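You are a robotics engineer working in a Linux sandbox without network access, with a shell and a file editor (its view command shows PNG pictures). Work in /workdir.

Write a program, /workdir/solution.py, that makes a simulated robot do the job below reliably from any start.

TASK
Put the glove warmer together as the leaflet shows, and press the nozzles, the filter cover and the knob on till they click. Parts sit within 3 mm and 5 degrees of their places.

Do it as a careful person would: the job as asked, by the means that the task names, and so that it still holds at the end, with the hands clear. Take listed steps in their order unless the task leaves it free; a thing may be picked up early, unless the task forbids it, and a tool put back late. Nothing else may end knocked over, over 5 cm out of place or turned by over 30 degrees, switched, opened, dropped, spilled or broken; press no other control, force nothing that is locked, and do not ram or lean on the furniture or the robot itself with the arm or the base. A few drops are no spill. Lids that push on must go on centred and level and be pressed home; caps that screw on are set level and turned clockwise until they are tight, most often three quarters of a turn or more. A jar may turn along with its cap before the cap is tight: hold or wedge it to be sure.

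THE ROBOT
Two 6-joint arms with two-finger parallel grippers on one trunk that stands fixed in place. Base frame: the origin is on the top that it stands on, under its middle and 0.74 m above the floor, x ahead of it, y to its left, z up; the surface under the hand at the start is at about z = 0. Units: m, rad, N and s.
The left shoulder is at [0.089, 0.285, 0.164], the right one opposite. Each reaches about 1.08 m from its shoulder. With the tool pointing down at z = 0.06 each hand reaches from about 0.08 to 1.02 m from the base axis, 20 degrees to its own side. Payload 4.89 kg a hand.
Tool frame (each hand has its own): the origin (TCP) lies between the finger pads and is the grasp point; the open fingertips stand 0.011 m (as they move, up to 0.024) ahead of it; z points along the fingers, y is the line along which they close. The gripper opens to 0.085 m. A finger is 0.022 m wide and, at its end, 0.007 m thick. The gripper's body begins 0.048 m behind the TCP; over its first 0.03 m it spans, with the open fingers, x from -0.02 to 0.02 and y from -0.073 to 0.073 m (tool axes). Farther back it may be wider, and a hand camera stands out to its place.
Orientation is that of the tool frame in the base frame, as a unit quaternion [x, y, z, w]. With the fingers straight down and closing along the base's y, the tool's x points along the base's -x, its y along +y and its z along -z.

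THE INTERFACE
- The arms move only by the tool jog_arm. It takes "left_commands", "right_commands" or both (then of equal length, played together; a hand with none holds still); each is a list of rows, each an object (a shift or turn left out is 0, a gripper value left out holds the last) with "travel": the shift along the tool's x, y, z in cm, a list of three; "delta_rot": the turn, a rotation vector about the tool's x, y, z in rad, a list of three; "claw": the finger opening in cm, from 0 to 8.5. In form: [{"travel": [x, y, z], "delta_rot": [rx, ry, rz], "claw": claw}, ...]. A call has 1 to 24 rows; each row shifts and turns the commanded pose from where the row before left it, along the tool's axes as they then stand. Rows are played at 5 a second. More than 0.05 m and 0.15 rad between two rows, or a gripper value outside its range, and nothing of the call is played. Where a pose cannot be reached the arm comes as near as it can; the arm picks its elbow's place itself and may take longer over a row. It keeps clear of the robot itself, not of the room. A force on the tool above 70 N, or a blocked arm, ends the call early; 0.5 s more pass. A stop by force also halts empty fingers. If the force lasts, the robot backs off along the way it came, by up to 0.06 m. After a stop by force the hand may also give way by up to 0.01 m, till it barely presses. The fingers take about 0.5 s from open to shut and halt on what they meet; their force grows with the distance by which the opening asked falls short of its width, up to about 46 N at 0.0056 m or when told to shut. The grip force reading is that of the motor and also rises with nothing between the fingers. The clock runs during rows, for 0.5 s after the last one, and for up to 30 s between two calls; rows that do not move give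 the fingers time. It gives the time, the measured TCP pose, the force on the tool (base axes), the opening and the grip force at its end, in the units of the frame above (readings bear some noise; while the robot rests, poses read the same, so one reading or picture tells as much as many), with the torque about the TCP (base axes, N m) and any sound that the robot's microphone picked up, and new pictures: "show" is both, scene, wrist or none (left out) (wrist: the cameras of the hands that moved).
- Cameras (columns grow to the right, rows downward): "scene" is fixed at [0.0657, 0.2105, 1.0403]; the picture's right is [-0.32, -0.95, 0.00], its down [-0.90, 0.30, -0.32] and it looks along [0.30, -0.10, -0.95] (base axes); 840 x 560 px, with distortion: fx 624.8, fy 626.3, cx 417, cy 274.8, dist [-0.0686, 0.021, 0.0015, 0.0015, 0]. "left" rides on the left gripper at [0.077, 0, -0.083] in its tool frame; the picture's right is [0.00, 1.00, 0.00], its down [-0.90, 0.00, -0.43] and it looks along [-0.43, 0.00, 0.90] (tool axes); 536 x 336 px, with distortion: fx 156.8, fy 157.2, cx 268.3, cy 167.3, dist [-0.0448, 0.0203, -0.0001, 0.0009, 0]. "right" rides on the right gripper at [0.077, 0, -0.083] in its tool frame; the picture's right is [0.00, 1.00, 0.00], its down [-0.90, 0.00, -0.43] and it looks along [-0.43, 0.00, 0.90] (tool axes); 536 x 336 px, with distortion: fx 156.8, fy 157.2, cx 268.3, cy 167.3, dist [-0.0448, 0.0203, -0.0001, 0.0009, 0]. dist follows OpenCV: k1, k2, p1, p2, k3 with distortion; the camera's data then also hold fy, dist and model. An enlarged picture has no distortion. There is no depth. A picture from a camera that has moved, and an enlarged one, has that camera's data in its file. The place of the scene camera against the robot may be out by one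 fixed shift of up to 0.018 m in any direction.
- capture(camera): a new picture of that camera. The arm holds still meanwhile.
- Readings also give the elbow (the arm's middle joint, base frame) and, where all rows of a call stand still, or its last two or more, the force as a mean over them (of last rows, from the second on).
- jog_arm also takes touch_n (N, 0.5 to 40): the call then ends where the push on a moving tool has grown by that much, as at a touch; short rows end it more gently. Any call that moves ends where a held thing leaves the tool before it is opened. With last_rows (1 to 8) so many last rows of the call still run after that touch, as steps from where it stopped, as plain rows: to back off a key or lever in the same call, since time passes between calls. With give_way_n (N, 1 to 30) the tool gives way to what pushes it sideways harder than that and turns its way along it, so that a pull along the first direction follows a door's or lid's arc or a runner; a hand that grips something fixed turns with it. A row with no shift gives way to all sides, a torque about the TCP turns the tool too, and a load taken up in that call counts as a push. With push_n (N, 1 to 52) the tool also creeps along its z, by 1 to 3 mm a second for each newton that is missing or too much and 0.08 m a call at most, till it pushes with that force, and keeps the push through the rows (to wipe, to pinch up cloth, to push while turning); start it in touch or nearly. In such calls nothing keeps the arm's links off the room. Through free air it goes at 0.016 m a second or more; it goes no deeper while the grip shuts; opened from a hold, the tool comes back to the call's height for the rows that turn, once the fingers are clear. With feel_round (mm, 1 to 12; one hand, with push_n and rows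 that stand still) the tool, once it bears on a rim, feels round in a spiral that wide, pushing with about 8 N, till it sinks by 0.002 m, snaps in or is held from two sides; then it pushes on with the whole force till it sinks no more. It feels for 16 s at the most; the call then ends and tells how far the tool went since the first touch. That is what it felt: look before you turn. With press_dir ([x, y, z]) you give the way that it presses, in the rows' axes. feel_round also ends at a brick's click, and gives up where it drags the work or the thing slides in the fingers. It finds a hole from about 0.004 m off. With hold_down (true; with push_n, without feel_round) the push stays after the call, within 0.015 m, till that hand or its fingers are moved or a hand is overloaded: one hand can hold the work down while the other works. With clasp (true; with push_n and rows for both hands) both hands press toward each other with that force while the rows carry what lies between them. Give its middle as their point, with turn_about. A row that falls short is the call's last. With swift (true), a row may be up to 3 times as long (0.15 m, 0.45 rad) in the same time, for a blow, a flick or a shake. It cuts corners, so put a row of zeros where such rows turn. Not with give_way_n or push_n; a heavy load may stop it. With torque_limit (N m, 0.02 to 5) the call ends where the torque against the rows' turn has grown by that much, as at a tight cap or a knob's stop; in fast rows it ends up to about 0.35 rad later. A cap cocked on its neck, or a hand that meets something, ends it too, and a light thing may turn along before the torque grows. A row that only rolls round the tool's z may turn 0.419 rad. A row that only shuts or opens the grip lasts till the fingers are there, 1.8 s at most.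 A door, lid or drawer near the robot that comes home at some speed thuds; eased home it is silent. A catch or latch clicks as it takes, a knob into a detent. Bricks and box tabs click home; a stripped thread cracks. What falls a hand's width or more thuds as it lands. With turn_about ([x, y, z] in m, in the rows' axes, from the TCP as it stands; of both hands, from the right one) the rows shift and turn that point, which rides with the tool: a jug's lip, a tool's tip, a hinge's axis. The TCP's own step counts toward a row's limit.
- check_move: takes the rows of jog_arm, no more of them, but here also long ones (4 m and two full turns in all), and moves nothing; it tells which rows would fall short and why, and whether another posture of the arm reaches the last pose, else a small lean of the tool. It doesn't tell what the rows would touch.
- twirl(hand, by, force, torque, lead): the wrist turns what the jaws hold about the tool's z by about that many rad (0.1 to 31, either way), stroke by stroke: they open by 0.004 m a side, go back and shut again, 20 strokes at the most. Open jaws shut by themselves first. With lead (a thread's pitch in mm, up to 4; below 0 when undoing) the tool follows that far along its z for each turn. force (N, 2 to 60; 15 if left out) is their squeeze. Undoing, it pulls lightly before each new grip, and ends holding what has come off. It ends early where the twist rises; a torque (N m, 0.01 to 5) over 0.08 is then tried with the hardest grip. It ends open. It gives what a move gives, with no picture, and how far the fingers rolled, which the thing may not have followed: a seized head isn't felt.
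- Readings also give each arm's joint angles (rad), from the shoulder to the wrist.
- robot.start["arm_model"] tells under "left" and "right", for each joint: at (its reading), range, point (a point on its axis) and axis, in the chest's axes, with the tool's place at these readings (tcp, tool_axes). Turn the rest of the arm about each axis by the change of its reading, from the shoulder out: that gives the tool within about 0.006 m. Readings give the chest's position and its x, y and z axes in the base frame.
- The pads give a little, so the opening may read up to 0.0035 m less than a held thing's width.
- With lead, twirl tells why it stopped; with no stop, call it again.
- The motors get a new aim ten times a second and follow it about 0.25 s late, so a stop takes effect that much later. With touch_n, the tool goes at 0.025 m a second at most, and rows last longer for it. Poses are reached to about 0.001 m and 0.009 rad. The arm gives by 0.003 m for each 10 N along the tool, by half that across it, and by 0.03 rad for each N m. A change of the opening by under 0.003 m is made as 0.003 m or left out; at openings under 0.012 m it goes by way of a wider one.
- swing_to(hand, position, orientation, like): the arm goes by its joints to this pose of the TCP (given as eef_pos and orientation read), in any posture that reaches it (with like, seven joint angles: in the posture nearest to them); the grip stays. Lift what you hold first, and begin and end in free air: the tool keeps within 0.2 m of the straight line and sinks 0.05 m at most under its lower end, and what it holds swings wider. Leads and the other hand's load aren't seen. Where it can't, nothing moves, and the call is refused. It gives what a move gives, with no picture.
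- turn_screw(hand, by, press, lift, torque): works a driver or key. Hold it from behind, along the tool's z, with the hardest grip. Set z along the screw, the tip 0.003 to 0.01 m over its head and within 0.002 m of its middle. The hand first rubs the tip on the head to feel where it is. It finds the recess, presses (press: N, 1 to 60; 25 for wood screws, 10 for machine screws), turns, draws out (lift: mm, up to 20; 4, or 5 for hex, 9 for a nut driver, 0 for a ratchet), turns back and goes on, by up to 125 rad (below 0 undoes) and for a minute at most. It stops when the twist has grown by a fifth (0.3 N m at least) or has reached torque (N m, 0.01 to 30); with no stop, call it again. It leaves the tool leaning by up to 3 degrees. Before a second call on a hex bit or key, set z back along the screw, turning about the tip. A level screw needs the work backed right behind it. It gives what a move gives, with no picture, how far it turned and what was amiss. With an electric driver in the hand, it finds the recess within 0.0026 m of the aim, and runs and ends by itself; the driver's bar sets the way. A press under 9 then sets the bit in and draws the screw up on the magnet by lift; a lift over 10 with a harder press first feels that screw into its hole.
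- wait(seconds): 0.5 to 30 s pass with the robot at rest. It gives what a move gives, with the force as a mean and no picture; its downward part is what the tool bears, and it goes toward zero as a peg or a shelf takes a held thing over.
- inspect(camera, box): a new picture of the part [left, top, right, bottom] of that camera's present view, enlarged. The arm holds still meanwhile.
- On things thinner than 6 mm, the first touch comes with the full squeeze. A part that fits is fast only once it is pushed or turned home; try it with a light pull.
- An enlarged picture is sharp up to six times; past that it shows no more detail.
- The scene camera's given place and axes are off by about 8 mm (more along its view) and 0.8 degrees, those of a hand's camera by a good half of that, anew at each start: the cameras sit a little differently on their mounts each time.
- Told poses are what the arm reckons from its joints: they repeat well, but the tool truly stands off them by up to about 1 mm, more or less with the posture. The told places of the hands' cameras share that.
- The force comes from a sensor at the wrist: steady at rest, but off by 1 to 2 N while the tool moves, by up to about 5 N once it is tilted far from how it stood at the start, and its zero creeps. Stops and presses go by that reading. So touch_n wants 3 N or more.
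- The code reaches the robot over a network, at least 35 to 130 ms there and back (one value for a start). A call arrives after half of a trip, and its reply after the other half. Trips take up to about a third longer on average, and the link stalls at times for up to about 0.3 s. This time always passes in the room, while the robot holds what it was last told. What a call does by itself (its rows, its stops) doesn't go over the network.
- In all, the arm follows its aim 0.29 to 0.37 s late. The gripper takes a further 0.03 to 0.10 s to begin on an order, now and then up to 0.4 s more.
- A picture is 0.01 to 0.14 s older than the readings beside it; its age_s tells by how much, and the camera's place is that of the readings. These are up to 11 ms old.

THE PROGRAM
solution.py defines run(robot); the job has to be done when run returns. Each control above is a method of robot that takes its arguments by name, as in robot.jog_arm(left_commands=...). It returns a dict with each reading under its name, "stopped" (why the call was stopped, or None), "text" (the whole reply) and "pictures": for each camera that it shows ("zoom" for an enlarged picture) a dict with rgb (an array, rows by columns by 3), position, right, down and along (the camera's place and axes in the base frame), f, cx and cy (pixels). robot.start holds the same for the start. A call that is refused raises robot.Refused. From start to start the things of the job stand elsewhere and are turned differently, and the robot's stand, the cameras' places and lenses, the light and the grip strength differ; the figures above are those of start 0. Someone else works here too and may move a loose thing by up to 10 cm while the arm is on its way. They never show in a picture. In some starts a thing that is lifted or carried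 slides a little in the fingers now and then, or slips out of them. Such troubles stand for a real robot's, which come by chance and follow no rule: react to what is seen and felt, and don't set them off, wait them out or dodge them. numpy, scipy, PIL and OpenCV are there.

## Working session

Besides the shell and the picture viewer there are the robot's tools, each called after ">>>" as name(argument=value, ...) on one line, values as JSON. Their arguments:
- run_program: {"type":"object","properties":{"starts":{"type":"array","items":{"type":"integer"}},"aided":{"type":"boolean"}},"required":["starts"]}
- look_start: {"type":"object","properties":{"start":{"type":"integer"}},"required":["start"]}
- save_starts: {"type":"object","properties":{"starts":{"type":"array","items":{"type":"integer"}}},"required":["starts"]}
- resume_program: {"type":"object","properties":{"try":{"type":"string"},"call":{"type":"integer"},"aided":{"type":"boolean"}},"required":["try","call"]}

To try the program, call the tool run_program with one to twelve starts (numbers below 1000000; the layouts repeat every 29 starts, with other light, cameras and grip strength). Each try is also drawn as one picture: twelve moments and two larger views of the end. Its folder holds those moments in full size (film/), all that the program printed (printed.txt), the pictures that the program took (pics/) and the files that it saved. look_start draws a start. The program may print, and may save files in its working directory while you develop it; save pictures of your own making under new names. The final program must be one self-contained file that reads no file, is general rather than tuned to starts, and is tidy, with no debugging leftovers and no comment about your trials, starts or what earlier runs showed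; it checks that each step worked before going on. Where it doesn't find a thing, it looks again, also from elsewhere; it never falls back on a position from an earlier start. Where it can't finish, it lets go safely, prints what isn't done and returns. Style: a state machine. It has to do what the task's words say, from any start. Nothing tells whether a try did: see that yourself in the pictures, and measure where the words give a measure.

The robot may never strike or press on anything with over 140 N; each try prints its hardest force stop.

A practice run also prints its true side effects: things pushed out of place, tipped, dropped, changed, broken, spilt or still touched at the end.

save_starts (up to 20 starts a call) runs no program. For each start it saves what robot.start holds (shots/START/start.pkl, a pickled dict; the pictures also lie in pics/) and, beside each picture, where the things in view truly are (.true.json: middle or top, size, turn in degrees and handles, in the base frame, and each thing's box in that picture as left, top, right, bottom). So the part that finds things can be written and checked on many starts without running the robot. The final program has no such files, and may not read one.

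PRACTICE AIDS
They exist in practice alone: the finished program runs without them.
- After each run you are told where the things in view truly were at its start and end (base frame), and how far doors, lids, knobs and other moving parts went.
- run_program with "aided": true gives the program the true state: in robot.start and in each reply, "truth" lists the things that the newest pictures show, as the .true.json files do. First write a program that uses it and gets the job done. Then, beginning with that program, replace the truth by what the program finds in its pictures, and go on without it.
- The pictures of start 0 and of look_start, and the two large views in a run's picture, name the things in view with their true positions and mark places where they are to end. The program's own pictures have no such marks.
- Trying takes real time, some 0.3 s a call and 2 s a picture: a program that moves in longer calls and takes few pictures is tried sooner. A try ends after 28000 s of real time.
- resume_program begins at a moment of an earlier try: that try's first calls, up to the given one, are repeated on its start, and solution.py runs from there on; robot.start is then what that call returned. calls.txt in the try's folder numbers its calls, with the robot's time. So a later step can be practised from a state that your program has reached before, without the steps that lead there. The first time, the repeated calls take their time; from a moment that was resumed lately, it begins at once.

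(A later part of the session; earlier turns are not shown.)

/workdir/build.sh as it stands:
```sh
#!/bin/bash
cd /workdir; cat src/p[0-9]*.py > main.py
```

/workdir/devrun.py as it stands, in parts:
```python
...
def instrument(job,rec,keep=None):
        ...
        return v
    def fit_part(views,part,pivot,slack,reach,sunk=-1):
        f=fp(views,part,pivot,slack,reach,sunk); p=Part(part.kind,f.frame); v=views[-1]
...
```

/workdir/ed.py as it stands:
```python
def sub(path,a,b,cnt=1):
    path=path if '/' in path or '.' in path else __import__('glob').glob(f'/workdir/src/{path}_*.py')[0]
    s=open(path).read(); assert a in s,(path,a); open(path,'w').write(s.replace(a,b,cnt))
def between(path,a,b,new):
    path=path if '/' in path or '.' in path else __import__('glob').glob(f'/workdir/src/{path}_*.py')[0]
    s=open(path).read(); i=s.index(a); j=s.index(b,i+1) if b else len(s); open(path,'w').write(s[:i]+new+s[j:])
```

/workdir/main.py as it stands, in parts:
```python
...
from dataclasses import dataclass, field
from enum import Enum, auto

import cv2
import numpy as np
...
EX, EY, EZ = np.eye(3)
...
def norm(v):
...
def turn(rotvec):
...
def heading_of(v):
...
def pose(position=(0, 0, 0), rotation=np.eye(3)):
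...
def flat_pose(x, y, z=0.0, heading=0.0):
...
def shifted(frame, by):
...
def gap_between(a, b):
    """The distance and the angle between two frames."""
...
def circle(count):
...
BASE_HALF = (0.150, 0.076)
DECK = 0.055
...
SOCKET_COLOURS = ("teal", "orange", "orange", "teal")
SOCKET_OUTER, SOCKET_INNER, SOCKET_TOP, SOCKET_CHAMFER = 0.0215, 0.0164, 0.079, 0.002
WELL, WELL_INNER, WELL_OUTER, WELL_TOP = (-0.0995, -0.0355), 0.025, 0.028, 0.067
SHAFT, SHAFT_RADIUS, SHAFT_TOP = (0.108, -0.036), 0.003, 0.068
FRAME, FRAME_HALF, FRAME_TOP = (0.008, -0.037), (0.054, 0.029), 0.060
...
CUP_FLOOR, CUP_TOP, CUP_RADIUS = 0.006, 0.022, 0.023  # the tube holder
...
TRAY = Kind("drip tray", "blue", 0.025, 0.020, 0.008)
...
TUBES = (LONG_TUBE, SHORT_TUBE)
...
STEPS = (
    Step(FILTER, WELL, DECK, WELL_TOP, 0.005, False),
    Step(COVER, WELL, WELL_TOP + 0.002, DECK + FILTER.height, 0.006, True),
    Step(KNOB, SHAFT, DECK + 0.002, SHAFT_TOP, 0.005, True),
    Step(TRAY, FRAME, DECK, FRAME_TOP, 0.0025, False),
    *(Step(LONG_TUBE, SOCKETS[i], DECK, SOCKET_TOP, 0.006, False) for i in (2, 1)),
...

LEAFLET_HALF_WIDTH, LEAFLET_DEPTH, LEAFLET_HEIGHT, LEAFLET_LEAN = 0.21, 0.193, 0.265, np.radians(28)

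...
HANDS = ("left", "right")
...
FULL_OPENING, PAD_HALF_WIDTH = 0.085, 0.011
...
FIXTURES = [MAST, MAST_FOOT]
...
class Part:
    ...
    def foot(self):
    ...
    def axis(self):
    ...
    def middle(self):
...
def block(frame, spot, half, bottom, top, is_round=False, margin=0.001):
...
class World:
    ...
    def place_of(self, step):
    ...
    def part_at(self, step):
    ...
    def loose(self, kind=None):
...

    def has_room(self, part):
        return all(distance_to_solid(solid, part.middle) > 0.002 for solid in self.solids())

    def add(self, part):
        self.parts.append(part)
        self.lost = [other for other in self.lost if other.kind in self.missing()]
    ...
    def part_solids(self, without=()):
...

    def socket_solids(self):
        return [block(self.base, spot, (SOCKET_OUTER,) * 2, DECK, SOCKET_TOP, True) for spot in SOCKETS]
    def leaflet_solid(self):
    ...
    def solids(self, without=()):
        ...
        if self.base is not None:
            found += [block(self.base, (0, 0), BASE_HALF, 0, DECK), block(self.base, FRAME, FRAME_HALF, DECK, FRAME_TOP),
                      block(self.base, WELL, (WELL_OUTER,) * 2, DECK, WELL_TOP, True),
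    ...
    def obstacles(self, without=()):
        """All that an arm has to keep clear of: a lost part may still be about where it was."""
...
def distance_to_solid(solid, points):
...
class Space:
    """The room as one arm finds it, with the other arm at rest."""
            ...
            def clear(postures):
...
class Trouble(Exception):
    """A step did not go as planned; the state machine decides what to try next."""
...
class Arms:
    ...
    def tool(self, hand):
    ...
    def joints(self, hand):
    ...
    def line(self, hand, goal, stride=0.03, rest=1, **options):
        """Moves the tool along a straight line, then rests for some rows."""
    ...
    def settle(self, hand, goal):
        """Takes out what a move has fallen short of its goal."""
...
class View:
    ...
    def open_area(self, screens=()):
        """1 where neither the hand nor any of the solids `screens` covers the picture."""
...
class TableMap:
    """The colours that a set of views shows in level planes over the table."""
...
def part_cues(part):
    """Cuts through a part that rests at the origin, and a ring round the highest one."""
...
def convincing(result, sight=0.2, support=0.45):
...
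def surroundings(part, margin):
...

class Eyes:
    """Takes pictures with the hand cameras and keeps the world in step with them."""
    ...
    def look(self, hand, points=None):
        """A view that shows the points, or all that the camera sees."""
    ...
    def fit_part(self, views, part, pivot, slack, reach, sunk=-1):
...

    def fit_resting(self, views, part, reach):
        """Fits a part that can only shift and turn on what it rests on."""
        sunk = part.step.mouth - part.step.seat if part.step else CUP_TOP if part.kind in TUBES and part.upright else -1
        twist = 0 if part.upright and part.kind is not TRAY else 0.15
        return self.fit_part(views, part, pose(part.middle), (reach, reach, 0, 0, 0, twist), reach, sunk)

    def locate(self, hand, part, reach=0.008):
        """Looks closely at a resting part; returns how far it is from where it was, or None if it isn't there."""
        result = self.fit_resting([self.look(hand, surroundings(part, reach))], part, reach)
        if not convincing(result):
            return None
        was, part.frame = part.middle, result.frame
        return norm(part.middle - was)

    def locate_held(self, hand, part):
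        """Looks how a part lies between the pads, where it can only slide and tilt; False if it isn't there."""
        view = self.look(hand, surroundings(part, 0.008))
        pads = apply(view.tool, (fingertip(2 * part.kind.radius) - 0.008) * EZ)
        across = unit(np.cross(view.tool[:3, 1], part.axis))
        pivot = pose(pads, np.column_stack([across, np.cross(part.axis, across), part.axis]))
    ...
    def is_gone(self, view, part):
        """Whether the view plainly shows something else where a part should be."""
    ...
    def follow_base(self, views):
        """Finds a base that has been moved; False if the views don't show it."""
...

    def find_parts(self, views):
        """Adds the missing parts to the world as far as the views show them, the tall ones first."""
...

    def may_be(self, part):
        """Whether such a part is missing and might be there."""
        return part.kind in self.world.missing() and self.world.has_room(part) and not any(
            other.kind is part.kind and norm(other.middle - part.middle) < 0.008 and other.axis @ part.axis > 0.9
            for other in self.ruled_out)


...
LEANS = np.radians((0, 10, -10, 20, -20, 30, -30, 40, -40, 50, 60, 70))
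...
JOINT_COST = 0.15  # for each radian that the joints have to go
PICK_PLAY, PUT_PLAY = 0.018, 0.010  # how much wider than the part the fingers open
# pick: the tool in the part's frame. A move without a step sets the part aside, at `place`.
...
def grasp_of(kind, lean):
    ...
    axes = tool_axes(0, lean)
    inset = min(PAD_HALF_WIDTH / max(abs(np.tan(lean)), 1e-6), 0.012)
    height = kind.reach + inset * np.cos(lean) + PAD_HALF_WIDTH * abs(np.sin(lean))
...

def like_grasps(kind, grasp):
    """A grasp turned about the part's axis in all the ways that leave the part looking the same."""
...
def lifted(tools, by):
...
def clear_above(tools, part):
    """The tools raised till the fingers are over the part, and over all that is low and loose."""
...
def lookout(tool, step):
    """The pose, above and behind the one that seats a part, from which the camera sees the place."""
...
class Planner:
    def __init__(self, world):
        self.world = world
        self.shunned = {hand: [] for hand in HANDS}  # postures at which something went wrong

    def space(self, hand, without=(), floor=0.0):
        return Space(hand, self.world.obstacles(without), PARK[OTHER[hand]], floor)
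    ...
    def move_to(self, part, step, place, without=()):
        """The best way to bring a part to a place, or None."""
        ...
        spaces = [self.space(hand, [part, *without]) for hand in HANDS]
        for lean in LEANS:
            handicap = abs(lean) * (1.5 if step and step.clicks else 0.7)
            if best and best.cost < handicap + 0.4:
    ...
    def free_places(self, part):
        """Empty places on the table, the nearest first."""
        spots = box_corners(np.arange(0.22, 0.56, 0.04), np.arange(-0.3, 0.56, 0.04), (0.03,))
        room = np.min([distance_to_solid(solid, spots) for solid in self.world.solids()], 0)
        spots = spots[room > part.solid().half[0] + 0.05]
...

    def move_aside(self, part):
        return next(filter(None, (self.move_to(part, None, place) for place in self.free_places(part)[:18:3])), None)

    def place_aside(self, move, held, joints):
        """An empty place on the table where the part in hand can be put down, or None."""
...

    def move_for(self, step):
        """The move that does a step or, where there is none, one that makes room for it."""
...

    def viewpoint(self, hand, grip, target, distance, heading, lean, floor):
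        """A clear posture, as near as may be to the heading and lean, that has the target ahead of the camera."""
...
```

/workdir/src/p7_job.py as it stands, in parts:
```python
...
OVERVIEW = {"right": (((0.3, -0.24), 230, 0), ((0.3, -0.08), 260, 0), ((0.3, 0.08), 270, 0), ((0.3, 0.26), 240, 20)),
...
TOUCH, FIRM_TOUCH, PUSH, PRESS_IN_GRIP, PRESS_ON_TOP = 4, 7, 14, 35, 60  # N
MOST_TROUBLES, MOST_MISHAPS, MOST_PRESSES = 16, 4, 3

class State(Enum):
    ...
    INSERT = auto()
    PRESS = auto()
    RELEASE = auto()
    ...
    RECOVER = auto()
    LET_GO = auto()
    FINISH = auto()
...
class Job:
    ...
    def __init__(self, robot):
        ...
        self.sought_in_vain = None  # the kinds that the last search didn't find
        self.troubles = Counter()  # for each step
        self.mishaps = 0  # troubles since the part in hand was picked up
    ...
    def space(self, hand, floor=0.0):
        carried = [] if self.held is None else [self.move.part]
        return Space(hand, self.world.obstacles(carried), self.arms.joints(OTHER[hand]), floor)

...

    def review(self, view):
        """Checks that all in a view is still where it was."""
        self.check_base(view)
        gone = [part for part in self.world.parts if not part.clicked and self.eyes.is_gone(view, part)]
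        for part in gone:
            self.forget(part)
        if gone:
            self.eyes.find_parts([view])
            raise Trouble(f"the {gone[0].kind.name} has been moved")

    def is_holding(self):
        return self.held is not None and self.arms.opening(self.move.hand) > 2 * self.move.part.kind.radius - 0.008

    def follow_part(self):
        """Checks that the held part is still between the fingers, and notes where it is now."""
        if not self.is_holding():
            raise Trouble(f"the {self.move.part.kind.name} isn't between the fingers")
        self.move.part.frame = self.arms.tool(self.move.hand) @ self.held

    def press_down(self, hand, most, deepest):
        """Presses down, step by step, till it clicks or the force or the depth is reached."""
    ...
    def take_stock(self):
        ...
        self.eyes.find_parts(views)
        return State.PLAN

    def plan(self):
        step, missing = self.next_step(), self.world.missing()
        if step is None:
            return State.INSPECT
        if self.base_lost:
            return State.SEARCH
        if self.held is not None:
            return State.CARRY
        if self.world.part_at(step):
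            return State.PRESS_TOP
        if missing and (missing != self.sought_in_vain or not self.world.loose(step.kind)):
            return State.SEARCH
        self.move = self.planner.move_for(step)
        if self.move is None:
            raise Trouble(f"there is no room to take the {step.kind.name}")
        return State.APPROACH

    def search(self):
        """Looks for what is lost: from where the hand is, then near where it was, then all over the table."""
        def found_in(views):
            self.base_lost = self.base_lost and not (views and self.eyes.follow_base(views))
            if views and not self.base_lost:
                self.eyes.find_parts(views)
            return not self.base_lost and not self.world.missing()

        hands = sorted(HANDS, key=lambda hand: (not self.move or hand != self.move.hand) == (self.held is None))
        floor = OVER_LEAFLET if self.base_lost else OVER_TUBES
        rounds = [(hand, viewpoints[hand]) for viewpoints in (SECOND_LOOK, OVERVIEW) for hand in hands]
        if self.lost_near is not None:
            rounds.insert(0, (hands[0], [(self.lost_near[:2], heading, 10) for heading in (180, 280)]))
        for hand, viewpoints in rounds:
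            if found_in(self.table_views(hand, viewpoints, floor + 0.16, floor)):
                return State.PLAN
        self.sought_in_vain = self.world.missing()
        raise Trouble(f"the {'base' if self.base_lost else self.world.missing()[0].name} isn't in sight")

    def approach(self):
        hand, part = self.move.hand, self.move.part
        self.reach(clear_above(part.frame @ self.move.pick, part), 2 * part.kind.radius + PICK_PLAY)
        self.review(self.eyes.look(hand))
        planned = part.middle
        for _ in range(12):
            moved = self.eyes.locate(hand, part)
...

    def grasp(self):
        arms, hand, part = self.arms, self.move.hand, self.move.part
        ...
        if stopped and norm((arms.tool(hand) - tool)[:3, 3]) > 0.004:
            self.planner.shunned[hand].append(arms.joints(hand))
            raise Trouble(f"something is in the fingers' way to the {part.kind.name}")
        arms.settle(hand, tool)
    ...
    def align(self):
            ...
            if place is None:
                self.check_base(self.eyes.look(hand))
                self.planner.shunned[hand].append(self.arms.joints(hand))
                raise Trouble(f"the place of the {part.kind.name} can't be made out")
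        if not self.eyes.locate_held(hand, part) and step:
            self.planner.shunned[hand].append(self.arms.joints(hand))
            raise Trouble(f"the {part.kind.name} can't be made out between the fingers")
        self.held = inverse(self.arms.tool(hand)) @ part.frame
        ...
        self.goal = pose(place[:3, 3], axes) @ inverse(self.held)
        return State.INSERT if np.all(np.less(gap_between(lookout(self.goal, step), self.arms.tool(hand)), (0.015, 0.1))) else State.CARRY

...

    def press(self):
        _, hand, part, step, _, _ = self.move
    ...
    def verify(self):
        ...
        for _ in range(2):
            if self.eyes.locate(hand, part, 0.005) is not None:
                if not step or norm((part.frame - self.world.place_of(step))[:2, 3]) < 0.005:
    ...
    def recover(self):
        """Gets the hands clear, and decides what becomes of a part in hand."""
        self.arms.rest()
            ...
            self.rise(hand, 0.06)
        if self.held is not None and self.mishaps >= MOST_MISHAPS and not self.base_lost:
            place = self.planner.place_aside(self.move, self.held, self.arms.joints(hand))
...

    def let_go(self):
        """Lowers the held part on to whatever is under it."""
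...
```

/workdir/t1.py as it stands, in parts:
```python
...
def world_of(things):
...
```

```bash
cd /workdir && cat > w/e1.py <<'E'
import sys; sys.path.insert(0,'/workdir')
from ed import *
# ---- model
sub('p1','SOCKET_OUTER, SOCKET_INNER, SOCKET_TOP, SOCKET_CHAMFER = 0.0215, 0.0164, 0.079, 0.002','SOCKET_OUTER, SOCKET_TOP = 0.0215, 0.079')
sub('p1','WELL, WELL_INNER, WELL_OUTER, WELL_TOP = (-0.0995, -0.0355), 0.025, 0.028, 0.067','WELL, WELL_OUTER, WELL_TOP = (-0.0995, -0.0355), 0.028, 0.067')
sub('p1','LEAFLET_HALF_WIDTH, LEAFLET_DEPTH, LEAFLET_HEIGHT, LEAFLET_LEAN = 0.21, 0.193, 0.265, np.radians(28)','LEAFLET_HALF_WIDTH, LEAFLET_HEIGHT, LEAFLET_LEAN = 0.21, 0.265, np.radians(28)')
# ---- eyes
between('p5','    def fit_resting(','    def locate_held(','''    def fit_resting(self, views, part, reach):
        """Fits a part that stands on a known level, or that lies and may be propped up by something."""
        if not part.upright:
            return self.fit_part(views, part, pose(part.middle), (reach, reach, reach / 2, 0.05, 0.05, 0.15), reach)
        sunk = part.step.mouth - part.step.seat if part.step else CUP_TOP if part.kind in TUBES else -1
        slack = reach, reach, 0, 0, 0, 0.15 if part.kind is TRAY else 0
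        return self.fit_part(views, part, pose(part.middle), slack, reach, sunk)

    def locate(self, hand, part, reach=0.008):
        """Looks closely at a resting part, and notes where it is if the fit is convincing."""
        view = self.look(hand, surroundings(part, reach))
        was, results = part.frame, []
        for part.frame in [was] if part.upright else [was, was @ pose(part.kind.height * EZ, turn(np.pi * EX))]:
            results.append(self.fit_resting([view], part, reach))
        result = max(results, key=lambda result: result.support)
        part.frame = result.frame if convincing(result) else was
        return result

''')
between('p5','    def find_parts(','    def may_be(','''    def find_parts(self, views, fallen=False):
        """Adds the missing parts to the world as far as the views show them, the tall ones first."""
        world = self.world
        known = FIXTURES + world.part_solids() + world.socket_solids() + [world.leaflet_solid()]
        table = TableMap(views, [view.open_area(known + view.arms) for view in views])
        for kind in sorted(set(world.missing()), key=lambda kind: (-kind.height, kind.name)):
            doubtful = []
            for guess in filter(self.may_be, guesses(table, kind, fallen)):
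                result = self.fit_resting(views, guess, 0.01)
                if convincing(result, support=0.8) and self.may_be(Part(kind, result.frame)):
                    world.add(Part(kind, result.frame))
                elif convincing(result):
                    doubtful.append(result)
            for result in sorted(doubtful, key=lambda result: -result.support):
                if self.may_be(Part(kind, result.frame)):
                    world.add(Part(kind, result.frame))

''')
between('p5','    def may_be(',None,'''    def may_be(self, part):
        """Whether such a part is missing and might be there."""
        return part.kind in self.world.missing() and self.world.has_room(part) and not any(
            other.kind is part.kind and norm(other.middle - part.middle) < 0.008 and other.axis @ part.axis > 0.9
            for other in self.ruled_out)
''')
sub('p5','''class Eyes:''','''def guesses(table, kind, fallen):
    """Yields parts where the colours suggest them; a fallen one may lie on its side, or be on the deck."""
    attitudes = [(pose((0, 0, CUP_FLOOR if kind in TUBES else 0)), 16)]
    if fallen:
        attitudes.append((pose((0, 0, DECK)), 4))
    if fallen and kind is not TRAY:
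        attitudes += [(pose((-kind.height / 2, 0, level + kind.radius), turn(np.pi / 2 * EY)), 6) for level in (0, DECK)]
    for attitude, count in attitudes:
        part = Part(kind, attitude)
        headings = [0] if part.upright and kind is not TRAY else np.radians(np.arange(0, 180, 10))
        for frame, _ in table.search(part_cues(part), headings, count, 0.03, 0.2):
            for half_turns in range(1 if part.upright else 2):
                yield Part(kind, frame @ flat_pose(0, 0, 0, half_turns * np.pi) @ attitude)


class Eyes:''')
sub('p2','''    def has_room(self, part):
        return all(distance_to_solid(solid, part.middle) > 0.002 for solid in self.solids())
''','''    def has_room(self, part):
        """Whether a part could rest there: not inside anything, and not in the air."""
        propped = distance_to_solid(self.body_solid(), part.middle) < 0.05 or part.middle[2] < 0.04 + part.kind.height / 2 * part.axis[2]
        return propped and all(distance_to_solid(solid, part.middle) > 0.002 for solid in self.solids())
''')
sub('p2','''    def socket_solids(self):''','''    def body_solid(self):
        return block(self.base, (0, 0), BASE_HALF, 0, DECK)

    def socket_solids(self):''')
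sub('p2','[block(self.base, (0, 0), BASE_HALF, 0, DECK), block(self.base, FRAME,','[self.body_solid(), block(self.base, FRAME,')
# ---- planner
sub('p6','inset = min(PAD_HALF_WIDTH / max(abs(np.tan(lean)), 1e-6), 0.012)','inset = np.clip(PAD_HALF_WIDTH / max(abs(np.tan(lean)), 1e-6), 0.008, 0.012)')
sub('p6','''        for lean in LEANS:
            handicap''','''        for lean in LEANS[np.abs(LEANS) < np.radians(90 if step is None else 35 if step.clicks else 55)]:
            handicap''')
between('p6','    def move_aside(','    def place_aside(','''    def moves_aside(self, part):
        return filter(None, (self.move_to(part, None, place) for place in self.free_places(part)[:24:3]))

''')
between('p6','    def move_for(','    def viewpoint(','''    def detours(self, part, step):
        """Yields pairs of moves: one that sets the part or a neighbour aside, and one that then does the step."""
        place = self.world.place_of(step)
        for first in islice(self.moves_aside(part), 4):
            yield first, self.move_to(Part(part.kind, first.place), step, place, [part])
        for other in sorted(self.world.loose(), key=lambda other: norm(other.middle - part.middle))[1:4]:
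            second = self.move_to(part, step, place, [other])
            yield second and next(self.moves_aside(other), None), second

    def move_for(self, step):
        """The move that does a step or, where that is poor, one that prepares a better one; or None."""
        fitting = self.world.loose(step.kind)
        moves = list(filter(None, (self.move_to(part, step, self.world.place_of(step)) for part in fitting)))
        if all(move.cost > FAIR_COST for move in moves):
            moves += [first._replace(cost=first.cost + second.cost + DETOUR_COST)
                      for part in fitting for first, second in self.detours(part, step) if first and second]
        return min(moves, key=lambda move: move.cost, default=None)

''')
sub('p6','''PICK_PLAY, PUT_PLAY''','''FAIR_COST, DETOUR_COST = 3.5, 0.5
PICK_PLAY, PUT_PLAY''')
sub('p1','from enum import Enum, auto\n','from enum import Enum, auto\nfrom itertools import islice\n')
# ---- job
sub('p7','''MOST_TROUBLES, MOST''','''NUDGES = np.vstack([np.zeros(3), 0.0016 * circle(6)])  # where to feel for a place that has been missed
MOST_TROUBLES, MOST''')
sub('p7','''    LET_GO = auto()''','''    DIVERT = auto()
    LET_GO = auto()''')
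between('p7','    def review(','    def is_holding(','''    def review(self, view):
        """Checks that all in a view is still where it was."""
        self.check_base(view)
        gone = [part for part in self.world.parts
                if not part.clicked and part not in self.carried() and self.eyes.is_gone(view, part)]
        for part in gone:
            self.forget(part)
        if gone:
            self.eyes.find_parts([view], fallen=True)
            raise Trouble(f"the {gone[0].kind.name} has been moved")

    def shun(self, hand):
        """Makes the planner avoid the posture that a hand is in."""
        self.planner.shunned[hand].append(self.arms.joints(hand))

    def carried(self):
        return [] if self.held is None else [self.move.part]

''')
sub('p7','''        carried = [] if self.held is None else [self.move.part]
        return Space(hand, self.world.obstacles(carried),''','''        return Space(hand, self.world.obstacles(self.carried()),''')
sub('p7','''    def press_down(''','''    def lower(self, goal, above):
        """Lowers the held part toward a goal till it touches; returns how far over it the tool ends."""
        arms, (_, hand, part, step, _, _) = self.arms, self.move
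        if not arms.line(hand, lifted(goal, above), 0.005, rest=2, touch_n=FIRM_TOUCH):
            arms.settle(hand, lifted(goal, above))
        for force in (TOUCH, FIRM_TOUCH, PUSH):
            touched = arms.line(hand, lifted(goal, -0.006), 0.002, rest=0, touch_n=force)
            self.follow_part()
            if not touched:
                raise Trouble(f"the {part.kind.name} meets nothing")
            height = (arms.tool(hand) - goal)[2, 3]
            on_rim = height > step.mouth - step.seat - 0.003  # a push there could wedge it
            if height < step.proud or on_rim and force == FIRM_TOUCH:
                break
        return height

    def press_down(''')
between('p7','    def plan(','    def grasp(','''    def plan(self):
        step, missing = self.next_step(), self.world.missing()
        if step is None:
            return State.INSPECT
        if self.base_lost or missing and missing != self.sought_in_vain:
            return State.SEARCH
        if self.held is not None:
            return State.CARRY if self.move.step in (step, None) and self.mishaps < MOST_MISHAPS else State.DIVERT
        if self.world.part_at(step):
            return State.PRESS_TOP
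        if not self.world.loose(step.kind):
            return State.SEARCH
        self.move = self.planner.move_for(step)
        if self.move is None:
            self.world.lost.clear()
            if step.kind in missing:
                return State.SEARCH
            raise Trouble(f"there is no room to take the {step.kind.name}")
        return State.APPROACH

    def search(self):
        """Looks for what is lost, first near where it was, then all over the table; each time from other sides."""
        world, veer = self.world, 50 * self.searches_in_vain
        hands = sorted(HANDS, key=lambda hand: (not self.move or hand != self.move.hand) == (self.held is None))
        floor = OVER_LEAFLET if self.base_lost else OVER_TUBES
        rounds = [(hand, viewpoints[hand]) for viewpoints in (SECOND_LOOK, OVERVIEW) for hand in hands]
        if self.lost_near is not None:
            rounds.insert(0, (hands[0], [(self.lost_near[:2], heading, 10) for heading in (180, 280)]))
        for hand, viewpoints in rounds:
            viewpoints = [(spot, heading + veer, lean) for spot, heading, lean in viewpoints]
            views = self.table_views(hand, viewpoints, floor + 0.16, floor)
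            if views and self.base_lost:
                self.base_lost = not self.eyes.follow_base(views)
            if views and not self.base_lost:
                self.eyes.find_parts(views, fallen=self.lost_near is not None)
                if not world.missing():
                    return State.PLAN
        self.sought_in_vain, self.searches_in_vain = world.missing(), self.searches_in_vain + 1
        self.eyes.ruled_out.clear()
        raise Trouble(f"the {'base' if self.base_lost else world.missing()[0].name} isn't in sight")

    def approach(self):
        hand, part = self.move.hand, self.move.part
        self.reach(clear_above(part.frame @ self.move.pick, part), 2 * part.kind.radius + PICK_PLAY)
        self.review(self.eyes.look(hand))
        planned = part.foot
        for _ in range(12):
            was, result = part.foot, self.eyes.locate(hand, part)
            if not convincing(result, support=-1):
                self.shun(hand)
                raise Trouble(f"the {part.kind.name} can't be seen from here")
            if not convincing(result):
                self.forget(part)
                self.eyes.ruled_out.append(part)
                raise Trouble(f"the {part.kind.name} isn't where it was")
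            if norm(part.foot - was) < 0.003:
                return State.GRASP if norm(part.foot - planned) < 0.008 else State.PLAN
        raise Trouble(f"the {part.kind.name} doesn't lie still")

''')
sub('p7','''        self.troubles = Counter()''','''        self.searches_in_vain = 0
        self.troubles = Counter()''')
s=open('/workdir/src/p7_job.py').read()
s=s.replace('            self.planner.shunned[hand].append(arms.joints(hand))\n','            self.shun(hand)\n').replace('''                self.check_base(self.eyes.look(hand))
                self.planner.shunned[hand].append(self.arms.joints(hand))
''','''                self.review(self.eyes.look(hand))
                self.shun(hand)
''').replace('''and step:
            self.planner.shunned[hand].append(self.arms.joints(hand))
''','''and step:
            self.shun(hand)
''')
open('/workdir/src/p7_job.py','w').write(s)
between('p7','        return State.INSERT if np.all','    def press(','''        if np.any(np.greater(gap_between(lookout(self.goal, step), self.arms.tool(hand)), (0.015, 0.1))):
            return State.CARRY
        return State.INSERT if step else State.SET_DOWN

    def insert(self):
        _, hand, part, step, _, _ = self.move
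        above, self.arms.clicked = step.mouth - step.seat + 0.004, False
        self.arms.line(hand, lifted(self.goal, above + 0.016), rest=0)
        for nudge in NUDGES if self.mishaps else NUDGES[:1]:
            height = self.lower(shifted(self.goal, nudge), above)
            if height < step.proud:
                self.goal = shifted(self.goal, nudge)
                self.check_base(self.eyes.look(hand))
                return State.PRESS
            above = max(above, height + 0.003)
        raise Trouble(f"the {part.kind.name} doesn't go in")

    def set_down(self):
        arms, hand = self.arms, self.move.hand
        arms.line(hand, lifted(self.goal, 0.024), 0.005, rest=2, touch_n=FIRM_TOUCH)
        for force in (TOUCH, FIRM_TOUCH):
            arms.line(hand, lifted(self.goal, -0.015), 0.002, rest=0, touch_n=force)
            self.follow_part()
            if (arms.tool(hand) - self.goal)[2, 3] < 0.012:
                return State.RELEASE
        self.planner.taken_places.append(self.move.place)
        self.mishaps = max(self.mishaps, MOST_MISHAPS)
        raise Trouble(f"something is in the way of the {self.move.part.kind.name}")

''')
sub('p7','    PRESS = auto()','    SET_DOWN = auto()\n    PRESS = auto()')
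sub('p6','''  # postures at which something went wrong
''','''  # postures at which something went wrong
        self.taken_places = []  # places on the table that turned out not to be empty
''')
sub('p6','''        room = np.min([distance_to_solid(solid, spots) for solid in self.world.solids()], 0)''','''        solids = self.world.solids() + [block(place, (0, 0), (0.03, 0.03), 0, 0.06) for place in self.taken_places]
        room = np.min([distance_to_solid(solid, spots) for solid in solids], 0)''')
sub('p7','if self.eyes.locate(hand, part, 0.005) is not None:','if convincing(self.eyes.locate(hand, part, 0.005)):')
between('p7','        if self.held is not None and self.mishaps >= MOST_MISHAPS','    def let_go(','''        return State.PLAN

    def divert(self):
        """Chooses a place on the table for a part in hand that can't go where it should."""
        place = self.planner.place_aside(self.move, self.held, self.arms.joints(self.move.hand))
        if place is None or self.mishaps >= 2 * MOST_MISHAPS:
            return State.LET_GO
        self.move = self.move._replace(step=None, place=place)
        return State.CARRY

''')
sub('p7','"""Gets the hands clear, and decides what becomes of a part in hand."""','"""Gets the hands clear, and notes if a part has slipped out of them."""')
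E
python w/e1.py && ./build.sh && python -c "import main" && time python t4.py 0 1 2 3 4 5 6 7 8 9 10 11 12 13 14 & (sleep 3; cd /workdir; python t4.py 15 16 17 18 19 20 21 22 23 24 25 26 27 28 > w/t4b.txt); wait; cat /workdir/w/t4b.txt
```

```text
0  l40/1.9 l10/1.7 r0/1.6 r0/3.0[aside teal nozzle [ 0.38 -0.22]] l10/1.4 l0/0.2 l0/0.3 l0/0.4 l20/0.9 l0/0.9 r0/0.9 r0/1.6 l0/1.4 10.2
1  l20/1.5 l10/1.7 r0/1.6 l20/1.4 l0/0.2 l0/0.2 l10/0.7 l20/1.0 l0/0.9 l0/0.9 l10/1.8 -- 6.4
2  l40/2.2 l-10/1.9 r0/1.6 l10/1.3 l0/0.2 l0/0.3 l10/0.8 l20/1.1 l0/1.0 -- l10/1.8 l10/1.4 6.4
3  l-30/1.8 l-10/1.7 r0/1.6 l10/1.4 l0/0.2 l0/0.3 l10/0.7 l20/1.0 l0/0.9 r0/0.9 l0/1.6 l0/1.3 7.8
4  l30/1.6 l10/1.7 r0/1.6 l10/1.4 l0/0.2 l0/0.2 l10/0.7 l20/1.1 l0/1.0 r0/0.9 l10/1.8 l10/1.4 7.4
5  l40/2.5 l10/1.7 r0/1.6 l-10/1.5 l0/0.2 l0/0.3 l-20/1.0 l50/2.5 l0/0.9 l0/1.1 l0/1.7 l10/1.4 7.2
6  -- l10/1.7 l0/1.7 l10/1.3 l0/0.2 l0/0.2 l10/0.8 l30/1.2 l0/0.9 l0/0.9 l10/1.8 r10/1.7 6.6
7  l-30/1.7 l10/1.7 r0/1.6 l0/1.4 l0/0.2 l0/0.3 l10/0.7 l-20/1.2 l0/1.0 r0/0.9 r0/1.6 r10/1.8 7.0
8  l20/1.5 l10/1.9 r0/1.6 l0/1.4 l0/0.2 l0/0.2 l10/0.7 l20/0.9 l0/1.0 l0/0.9 l10/1.8 r10/1.7 6.7
9  l-40/1.9 l0/1.4 r0/1.6 l-10/1.6 l0/0.2 l0/0.3 l10/0.7 l-20/1.2 l0/0.9 l0/0.9 r0/1.6 r0/1.7 7.0
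10  l40/1.9 l10/1.8 r0/1.5 l50/2.6 l0/0.2 l0/0.2 l10/0.7 l20/1.0 l0/1.0 -- l10/1.8 -- 4.8
11  l10/1.4 l0/1.5 r0/1.6 l0/1.3 l0/0.2 l0/0.2 l0/0.4 l10/0.8 l0/0.9 l0/1.0 r20/1.8 r0/1.6 7.6
12  l20/1.5 l0/1.6 r0/1.6 l10/1.3 l0/0.2 l0/0.2 l10/0.7 l20/1.0 l0/1.0 -- l10/1.8 -- 5.2
13  -- l10/1.7 r0/1.5 l20/1.4 l0/0.2 l0/0.2 l10/0.7 l-20/1.1 l0/0.9 r10/1.4 r10/1.7 r20/2.0 6.0
14  l10/1.4 l0/1.5 r0/1.5 l0/1.4 l0/0.2 l0/0.3 l10/0.7 l20/1.1 l0/1.0 l0/0.9 r0/1.4 l10/1.4 8.6
15  l-30/1.7 l-10/1.8 r10/1.8 l10/1.3 l0/0.2 l0/0.3 l10/0.9 l40/1.5 l0/1.0 r0/0.9 l10/1.8 r-10/1.5 7.1
16  l30/1.6 l10/1.8 r0/1.6 l0/1.3 l0/0.2 l0/0.2 l10/0.8 l30/1.3 l0/1.0 r0/0.9 l10/1.8 l0/1.4 7.7
17  l-20/1.5 l0/1.4 r0/1.6 NONE(drip tray) l0/0.2 l0/0.3 l10/0.7 l20/1.0 l0/1.0 r-10/1.4 r0/1.5 r10/1.8 8.5
18  -- l-10/1.8 r0/1.6 l-10/2.3 l0/0.2 l0/0.2 l0/0.3 l10/0.8 l0/1.0 r0/0.9 l10/1.7 r0/1.7 6.7
19  l30/1.8 l0/1.7 r0/1.6 l10/2.4 l0/0.2 l0/0.3 l-20/1.0 l50/2.8 l0/1.0 r0/0.9 l10/1.9 -- 5.3
20  l40/1.8 l10/1.7 r0/1.5 l0/1.4 l0/0.2 l0/0.2 l0/0.3 l10/0.7 l0/0.9 r0/0.9 l20/2.1 r-10/1.5 6.8
21  l50/2.4 l0/1.5 r0/1.6 l-10/1.7 l0/0.2 l0/0.2 l10/0.8 l30/1.2 l0/0.9 l0/0.9 l10/1.7 -- 6.0
22  l40/1.8 l-10/1.8 r0/1.5 l0/1.5 l0/0.2 l0/0.3 l10/0.8 l30/1.2 l0/0.9 r0/0.9 l0/1.7 l10/1.4 7.6
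23  l10/1.4 l0/1.6 r0/1.6 l0/1.3 l0/0.2 l0/0.2 l10/0.7 -- l0/1.0 r0/0.9 l10/1.8 r10/1.7 5.7
24  l30/1.6 l10/1.7 r0/1.6 l10/1.3 l0/0.2 l0/0.2 l10/0.8 l30/1.2 l0/0.9 r0/0.9 l0/1.9 l10/1.4 7.4
25  l40/1.9 l-10/1.8 r0/1.6 l10/1.4 l0/0.2 l0/0.3 l10/0.7 l20/0.9 l0/0.9 r0/0.9 l0/1.6 r10/1.8 6.7
26  l20/1.5 l10/1.7 r0/1.6 l30/1.6 l0/0.2 l0/0.2 l10/0.7 l20/1.0 l0/0.9 l0/0.9 l0/1.7 -- 6.6
27  l60/4.8[aside short tube [0.26 0.54]] l30/3.1[aside short tube [0.5  0.54]] l40/1.9 l0/1.5 r0/1.5 l10/1.4 l0/0.2 l0/0.3 l0/0.3 l20/0.9 l0/0.9 l0/0.9 l20/1.8 -- 8.4
28  l50/2.2 l0/1.5 r0/1.6 l10/2.0 l0/0.2 l0/0.3 l20/1.0 l50/2.1 l0/0.9 l0/0.9 l10/1.7 -- 5.8
real	1m45.169s
user	1m44.697s
sys	0m0.052s
```

```bash
cd /workdir && grep -h '^plan.*==' runs/019_start17/log.txt runs/018_start17/log.txt | grep tray | cut -c1-150; grep -h '^plan.*==' runs/*start27/log.txt | head -3; python - <<'E'
from ed import *
sub('p6','''        for lean in LEANS[np.abs(LEANS) < np.radians(90 if step is None else 35 if step.clicks else 55)]:
''','''        for lean in leans_for(step):
''')
sub('p6','''def like_grasps(''','''def leans_for(step):
    """Leaning far, the fingers can't press a part home, and a tube hides its socket from the camera."""
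    most = 35 if step and step.clicks else 55 if step and step.kind in TUBES else 90
    return LEANS[np.abs(LEANS) < np.radians(most)]


def like_grasps(''')
E
./build.sh; python t4.py 17 27 0 10
```

```text
plan [192-191] t=324.1 cpu 0.4 == drip tray left cost 1.5 lean 0 pick 119 at [ 0.47  -0.075  0.   ] 
17  l-20/1.5 l0/1.4 r0/1.6 NONE(drip tray) l0/0.2 l0/0.3 l10/0.7 l20/1.0 l0/1.0 r-10/1.4 r0/1.5 r10/1.8 8.9
27  l60/4.8[aside short tube [0.26 0.54]] l30/3.1[aside short tube [0.5  0.54]] l40/1.9 l0/1.5 r0/1.5 l10/1.4 l0/0.2 l0/0.3 l0/0.3 l20/0.9 l0/0.9 l0/0.9 l20/1.8 -- 9.2
0  l40/1.9 l10/1.7 r0/1.6 r0/3.0[aside teal nozzle [ 0.38 -0.22]] l10/1.4 l0/0.2 l0/0.3 l0/0.4 l20/0.9 l0/0.9 r0/0.9 r0/1.6 l0/1.4 11.1
10  l40/1.9 l10/1.8 r0/1.5 l50/2.6 l0/0.2 l0/0.2 l10/0.7 l20/1.0 l0/1.0 -- l10/1.8 -- 5.1grep: runs/*start27/log.txt: No such file or directory
```

```bash
cd /workdir && cat t1.py | head -30; ls runs | grep -E '27|17'; cat > w/t7.py <<'E'
import sys; sys.path.insert(0,'/workdir')
from t1 import *
for s in (17,27):
    w=world_of(start_things(s))
    if w.leaflet is None: w.leaflet=flat_pose(.47,.15,0,-np.pi/2)
    print(s,'base',w.base[:2,3],'leaflet',w.leaflet[:2,3].round(3))
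    for p in w.parts: print('  ',p.kind.name,p.foot.round(3),round(np.degrees(heading_of(p.frame[:3,0]))))
    P=Planner(w); st=STEPS[3] if s==17 else STEPS[0]; p=w.loose(st.kind)[0]
    m=P.move_to(p,st,w.place_of(st)); print('direct',m and (m.cost,m.hand,m.pick[2,0]))
    for a,b in P.detours(p,st): print('  ',a and (a.part.kind.name,round(a.cost,1),a.hand,a.place[:2,3].round(2),round(np.degrees(np.arcsin(a.pick[2,0])))),b and round(b.cost,1))
    print([ (round(m.cost,1),m.place[:2,3].round(2)) for m in P.moves_aside(p)])
E
python w/t7.py; grep -h '^plan.*==' runs/019_start17/log.txt | cut -c1-150
```

```text
import json,pickle,time
from main import *
KINDS={('air filter',28):FILTER,('filter cover',20):COVER,('timer knob',20):KNOB,('drip tray',20):TRAY,('long tube',154):LONG_TUBE,('short tube',99):SHORT_TUBE,('nozzle',60):ORANGE_NOZZLE,('nozzle',48):TEAL_NOZZLE}
def world_of(things):
    w=World()
    for t in things:
        c=t['centre'];yaw=np.radians(t['yaw'])
        if t['name']=='warmer base': w.base=flat_pose(c[0],c[1],0,yaw)
        elif t['name']=='leaflet':
            if yaw<0: w.leaflet=flat_pose(c[0],c[1],0,yaw)@flat_pose(0,-.0965)
        else:
            k=KINDS.get((t['name'],round(t['size'][2]*1000)))
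            if k: 
                w.parts.append(Part(k,flat_pose(c[0],c[1],t['foot_top_z'][0],yaw)))
                if k in TUBES: w.cups.append(tuple(c[:2]))
    return w
def start_things(s):
    th={}
    for c in ['scene','left','right']:
        for t in json.load(open(f'/workdir/shots/{s}/pics/000_{c}.true.json'))['things']:
            th[(t['name'],tuple(t['centre']))]=t
    return list(th.values())
def grasp(kind,heading,lean):
    tip=fingertip(2*kind.radius)
    h=kind.reach+tip*np.cos(lean)+.011*abs(np.sin(lean))
    return pose((0,0,h),tool_axes(heading,lean))
if __name__=='__main__':
  park={h:backward(h,pose(vec(.7,.42,.42)*MIRROR[h],tool_axes(np.pi)))[0] for h in HANDS}
  print(park)
  H=np.radians(np.arange(0,360,10))
014_start27
015_start17
016_start17
017_start17
017_start4
018_start17
019_start17
17 base [0.323 0.16 ] leaflet [0.47 0.15]
   short tube [0.23  0.392 0.006] -89
   long tube [0.428 0.396 0.006] -89
   long tube [0.362 0.395 0.006] -89
   short tube [0.296 0.394 0.006] -89
   air filter [0.264 0.518 0.   ] -58
   drip tray [ 0.472 -0.076  0.   ] -61
   teal nozzle [ 0.138 -0.134  0.   ] -65
   orange nozzle [ 0.107 -0.038  0.   ] -102
   orange nozzle [ 0.319 -0.13   0.   ] -64
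   teal nozzle [ 0.343 -0.061  0.   ] -97
   filter cover [0.383 0.519 0.   ] -83
   timer knob [ 0.408 -0.183  0.   ] -74
direct None
   None None
   None None
   None None
[]
27 base [0.271 0.144] leaflet [0.506 0.04 ]
   short tube [0.169 0.356 0.006] -79
   long tube [0.363 0.395 0.006] -79
   long tube [0.298 0.382 0.006] -79
   short tube [0.233 0.369 0.006] -79
   air filter [0.186 0.482 0.   ] -74
   drip tray [ 0.407 -0.049  0.   ] -78
   orange nozzle [ 0.237 -0.071  0.   ] -51
   orange nozzle [ 0.329 -0.151  0.   ] -77
   teal nozzle [0.402 0.045 0.   ] -101
   filter cover [0.38  0.494 0.   ] -104
   timer knob [ 0.447 -0.198  0.   ] -113
direct None
   None None
   ('short tube', np.float64(2.4), 'left', array([0.26, 0.54]), 60) 1.9
   None None
[]
plan [84-83] t=159.0 cpu 0.6 == air filter left cost 1.5 lean -20 pick -20 at [0.262 0.518 0.   ] 
plan [109-108] t=200.6 cpu 0.7 == filter cover left cost 1.5 lean 0 pick -40 at [0.381 0.52  0.   ] 
plan [142-141] t=249.8 cpu 1.7 == timer knob right cost 1.6 lean 0 pick -130 at [ 0.406 -0.182  0.   ] 
plan [192-191] t=324.1 cpu 0.4 == drip tray left cost 1.5 lean 0 pick 119 at [ 0.47  -0.075  0.   ] 
plan [220-219] t=368.9 cpu 0.2 == long tube left cost 0.2 lean 0 pick -160 at [0.426 0.396 0.006] 
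plan [258-257] t=421.2 cpu 0.1 == long tube left cost 0.3 lean 0 pick 170 at [0.36  0.395 0.006] 
plan [283-282] t=456.8 cpu 1.4 == short tube left cost 0.7 lean 10 pick -150 at [0.294 0.394 0.006] 
plan [308-307] t=495.7 cpu 0.6 == short tube left cost 1.0 lean 20 pick 170 at [0.228 0.392 0.006] 
plan [385-384] t=605.6 cpu 0.1 == short tube left cost 0.3 lean 0 pick -100 at [0.381 0.501 0.   ] 
plan [411-410] t=640.1 cpu 1.6 == orange nozzle left cost 0.9 lean 0 pick 120 at [ 0.318 -0.13   0.   ] 
plan [444-443] t=687.7 cpu 1.0 == orange nozzle right cost 1.3 lean -10 pick -60 at [ 0.106 -0.038  0.   ] 
plan [483-482] t=745.5 cpu 2.0 == teal nozzle right cost 1.4 lean 0 pick -150 at [ 0.342 -0.06   0.   ] 
plan [518-517] t=797.0 cpu 1.1 == teal nozzle right cost 1.7 lean 10 pick 160 at [ 0.136 -0.134  0.   ] 
```

```bash
cd /workdir && mkdir -p w/old && cat w/src_bak3/p[0-9]*.py > w/old/main.py && cp t1.py t4.py w/old/ && (cd w/old && python t4.py 27 0); grep -E '^plan|ASIDE|: ' runs/014_start27/printed.txt | cut -c1-160 | head -30
```

```text
27  l60/2.3[aside short tube [0.26 0.54]] l30/0.7[aside short tube [0.5  0.54]] l40/1.9 l0/1.5 r0/1.5 l10/1.4 l0/0.2 l0/0.3 l0/0.3 l20/0.9 l0/0.9 l0/0.9 l20/1.8 -- 7.3
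0  l40/1.9 l10/1.7 r0/1.6 r0/1.1[aside teal nozzle [ 0.38 -0.22]] l10/1.4 l0/0.2 l0/0.3 l0/0.4 l20/0.9 l0/0.9 r0/0.9 r0/1.6 l0/1.4 9.7
    if vantage(h,p.middle,d+(k is LONG_TUBE)*.04,hd,ln): snap(h,apply(p.frame,np.vstack([x for x,_ in SHAPES[k].pieces])),k.name)
TypeError: 'NoneType' object is not subscriptable
```

```bash
cd /workdir && python - <<'E'
from ed import *
between('p6','    def detours(','    def viewpoint(','''    def detours(self, part, step):
        """Yields moves that set the part or a neighbour aside, each with the cost of doing the step that way."""
        place = self.world.place_of(step)
        for other in sorted(self.world.loose(), key=lambda other: norm(other.middle - part.middle))[:4]:
            if other is part or self.move_to(part, step, place, [other]):
                for first in filter(None, (self.move_to(other, None, spot) for spot in self.free_places(other)[:24:3])):
                    was, other.frame = other.frame, first.place
                    second = self.move_to(part, step, place)
                    other.frame = was
                    if second:
                        yield first._replace(cost=first.cost + second.cost + DETOUR_COST)

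    def move_for(self, step):
        """The move that does a step or, where that is poor, one that prepares a better one; or None."""
        fitting = self.world.loose(step.kind)
        moves = list(filter(None, (self.move_to(part, step, self.world.place_of(step)) for part in fitting)))
        if all(move.cost > FAIR_COST for move in moves):
            moves += [move for part in fitting for move in self.detours(part, step)]
        return min(moves, key=lambda move: move.cost, default=None)

''')
between('p6','    def moves_aside(','    def place_aside(','')
sub('p1','from itertools import islice\n','')
E
./build.sh; python t4.py 27 0; sed -i 's/fit_part(views,part,pivot,slack,reach,sunk=-1)/fit_part(views,part,pivot,slack,reach,sunk=-1)/; s/if name in(.insert.,.press.)/if name in("insert","press","set_down")/' devrun.py; cp w/stub.py solution.py
```

```text
27  l60/4.8[aside short tube [0.42 0.22]] l40/1.9 l0/1.5 r0/1.5 l10/1.4 l0/0.2 l0/0.3 l0/0.2 l20/0.9 l0/0.9 l0/0.9 l20/1.8 -- 9.7
0  l40/1.9 l10/1.7 r0/1.6 r0/3.0[aside teal nozzle [ 0.46 -0.26]] l10/1.4 l0/0.2 l0/0.3 l0/0.4 l20/0.9 l0/0.9 r0/0.9 r0/1.6 l0/1.4 20.5
```

>>> run_program(starts=[27,34,37], aided=true)

```text
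start 27: the program ran to its end; ended at 722 s after 498 calls; force stops 0; side effects: none; picture: runs/024_start27/film.png
truly, at the start (base frame, m): warmer base middle [0.271, 0.144, 0.04], turned -92.0 degrees; short tube middle [0.169, 0.356, 0.056], turned -79.0 degrees; long tube middle [0.363, 0.395, 0.083], turned -79.0 degrees; long tube middle [0.298, 0.382, 0.083], turned -79.0 degrees; short tube middle [0.233, 0.369, 0.056], turned -79.0 degrees; air filter middle [0.186, 0.482, 0.014], turned -74.0 degrees; drip tray middle [0.407, -0.049, 0.01], turned -78.0 degrees; nozzle middle [0.237, -0.071, 0.03], turned -51.0 degrees; nozzle middle [0.329, -0.151, 0.03], turned -77.0 degrees; nozzle middle [0.402, 0.045, 0.024], turned -101.0 degrees; filter cover middle [0.38, 0.494, 0.01], turned -104.0 degrees; timer knob middle [0.447, -0.198, 0.01], turned -113.0 degrees; leaflet middle [0.602, 0.03, 0.133], turned -96.0 degrees
truly, at the end (base frame, m): warmer base middle [0.271, 0.144, 0.04], turned -92.0 degrees; short tube middle [0.308, 0.031, 0.105], turned -100.0 degrees; long tube middle [0.311, 0.106, 0.132], turned -131.0 degrees; long tube middle [0.314, 0.18, 0.132], turned -131.0 degrees; short tube middle [0.317, 0.254, 0.105], turned -52.0 degrees; drip tray middle [0.235, 0.137, 0.065], turned -92.0 degrees; nozzle middle [0.308, 0.031, 0.164], turned -51.0 degrees; nozzle middle [0.314, 0.18, 0.225], turned -13.0 degrees; nozzle middle [0.311, 0.106, 0.225], turned -49.0 degrees; nozzle middle [0.317, 0.254, 0.164], turned -113.0 degrees; filter cover middle [0.239, 0.246, 0.079], turned -147.0 degrees; timer knob middle [0.231, 0.038, 0.067], turned -67.0 degrees
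approach: the teal nozzle has been moved
The glove warmer is put together.

start 34: the program ran to its end; ended at 777 s after 551 calls; force stops 0; side effects: none; picture: runs/024_start34/film.png
truly, at the start (base frame, m): warmer base middle [0.276, 0.152, 0.04], turned -88.0 degrees; short tube middle [0.176, 0.38, 0.056], turned -87.0 degrees; long tube middle [0.374, 0.389, 0.083], turned -87.0 degrees; long tube middle [0.308, 0.386, 0.083], turned -87.0 degrees; short tube middle [0.242, 0.383, 0.056], turned -87.0 degrees; air filter middle [0.204, 0.513, 0.014], turned -69.0 degrees; drip tray middle [0.433, 0.029, 0.01], turned -102.0 degrees; nozzle middle [0.253, -0.147, 0.024], turned -121.0 degrees; nozzle middle [0.124, 0.029, 0.03], turned -70.0 degrees; nozzle middle [0.205, -0.075, 0.03], turned -92.0 degrees; nozzle middle [0.315, -0.081, 0.024], turned -68.0 degrees; filter cover middle [0.343, 0.489, 0.01], turned -109.0 degrees; timer knob middle [0.326, -0.198, 0.01], turned -120.0 degrees; leaflet middle [0.598, 0.177, 0.133], turned -89.0 degrees; tube holder middle [0.275, 0.385, 0.011], turned -87.0 degrees; leaflet middle [0.851, 0.15, 0.133], turned 90.0 degrees
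truly, at the end (base frame, m): warmer base middle [0.276, 0.152, 0.04], turned -88.0 degrees; short tube middle [0.313, 0.264, 0.105], turned -35.0 degrees; long tube middle [0.319, 0.116, 0.132], turned -145.0 degrees; long tube middle [0.316, 0.19, 0.132], turned -136.0 degrees; short tube middle [0.321, 0.043, 0.105], turned -94.0 degrees; drip tray middle [0.24, 0.142, 0.065], turned -88.0 degrees; nozzle middle [0.313, 0.265, 0.164], turned -52.0 degrees; nozzle middle [0.319, 0.116, 0.225], turned -38.0 degrees; nozzle middle [0.315, 0.19, 0.226], turned -50.0 degrees; nozzle middle [0.32, 0.043, 0.164], turned -46.0 degrees; filter cover middle [0.236, 0.25, 0.079], turned 170.0 degrees; timer knob middle [0.244, 0.042, 0.067], turned -78.0 degrees; leaflet middle [0.598, 0.177, 0.133], turned -89.0 degrees
insert: the drip tray doesn't go in
align: the short tube can't be made out between the fingers
align: the short tube can't be made out between the fingers
insert: the short tube doesn't go in
The glove warmer is put together.

start 37: the program ran to its end; ended at 694 s after 488 calls; force stops 0; side effects: none; picture: runs/024_start37/film.png
truly, at the start (base frame, m): warmer base middle [0.245, 0.153, 0.04], turned -79.0 degrees; short tube middle [0.239, 0.374, 0.056], turned -85.0 degrees; long tube middle [0.437, 0.391, 0.083], turned -85.0 degrees; long tube middle [0.371, 0.386, 0.083], turned -85.0 degrees; short tube middle [0.305, 0.38, 0.056], turned -85.0 degrees; air filter middle [0.27, 0.52, 0.014], turned -61.0 degrees; drip tray middle [0.43, -0.075, 0.01], turned -88.0 degrees; nozzle middle [0.146, -0.169, 0.024], turned -97.0 degrees; nozzle middle [0.157, -0.055, 0.03], turned -61.0 degrees; nozzle middle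 [0.322, -0.162, 0.03], turned -114.0 degrees; nozzle middle [0.306, -0.089, 0.024], turned -55.0 degrees; filter cover middle [0.426, 0.496, 0.01], turned -77.0 degrees; timer knob middle [0.53, -0.15, 0.01], turned -100.0 degrees; leaflet middle [0.613, 0.122, 0.133], turned -93.0 degrees; tube holder middle [0.338, 0.383, 0.011], turned -85.0 degrees; leaflet middle [0.851, 0.15, 0.133], turned 90.0 degrees
truly, at the end (base frame, m): warmer base middle [0.245, 0.153, 0.04], turned -79.0 degrees; short tube middle [0.265, 0.27, 0.105], turned -44.0 degrees; long tube middle [0.292, 0.124, 0.132], turned -135.0 degrees; long tube middle [0.279, 0.198, 0.132], turned -128.0 degrees; short tube middle [0.306, 0.052, 0.105], turned -143.0 degrees; drip tray middle [0.211, 0.138, 0.065], turned 101.0 degrees; nozzle middle [0.306, 0.052, 0.164], turned -136.0 degrees; nozzle middle [0.279, 0.198, 0.225], turned -14.0 degrees; nozzle middle [0.292, 0.124, 0.225], turned -93.0 degrees; nozzle middle [0.265, 0.27, 0.164], turned -4.0 degrees; filter cover middle [0.192, 0.245, 0.079], turned -157.0 degrees; timer knob middle [0.23, 0.041, 0.067], turned -50.0 degrees
grasp: the fingers haven't taken the drip tray
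approach: the drip tray has been moved
carry: stopped in row 4 (left hand): the held thing left the tool; the commanded pose is now the measured one
The glove warmer is put together.
```

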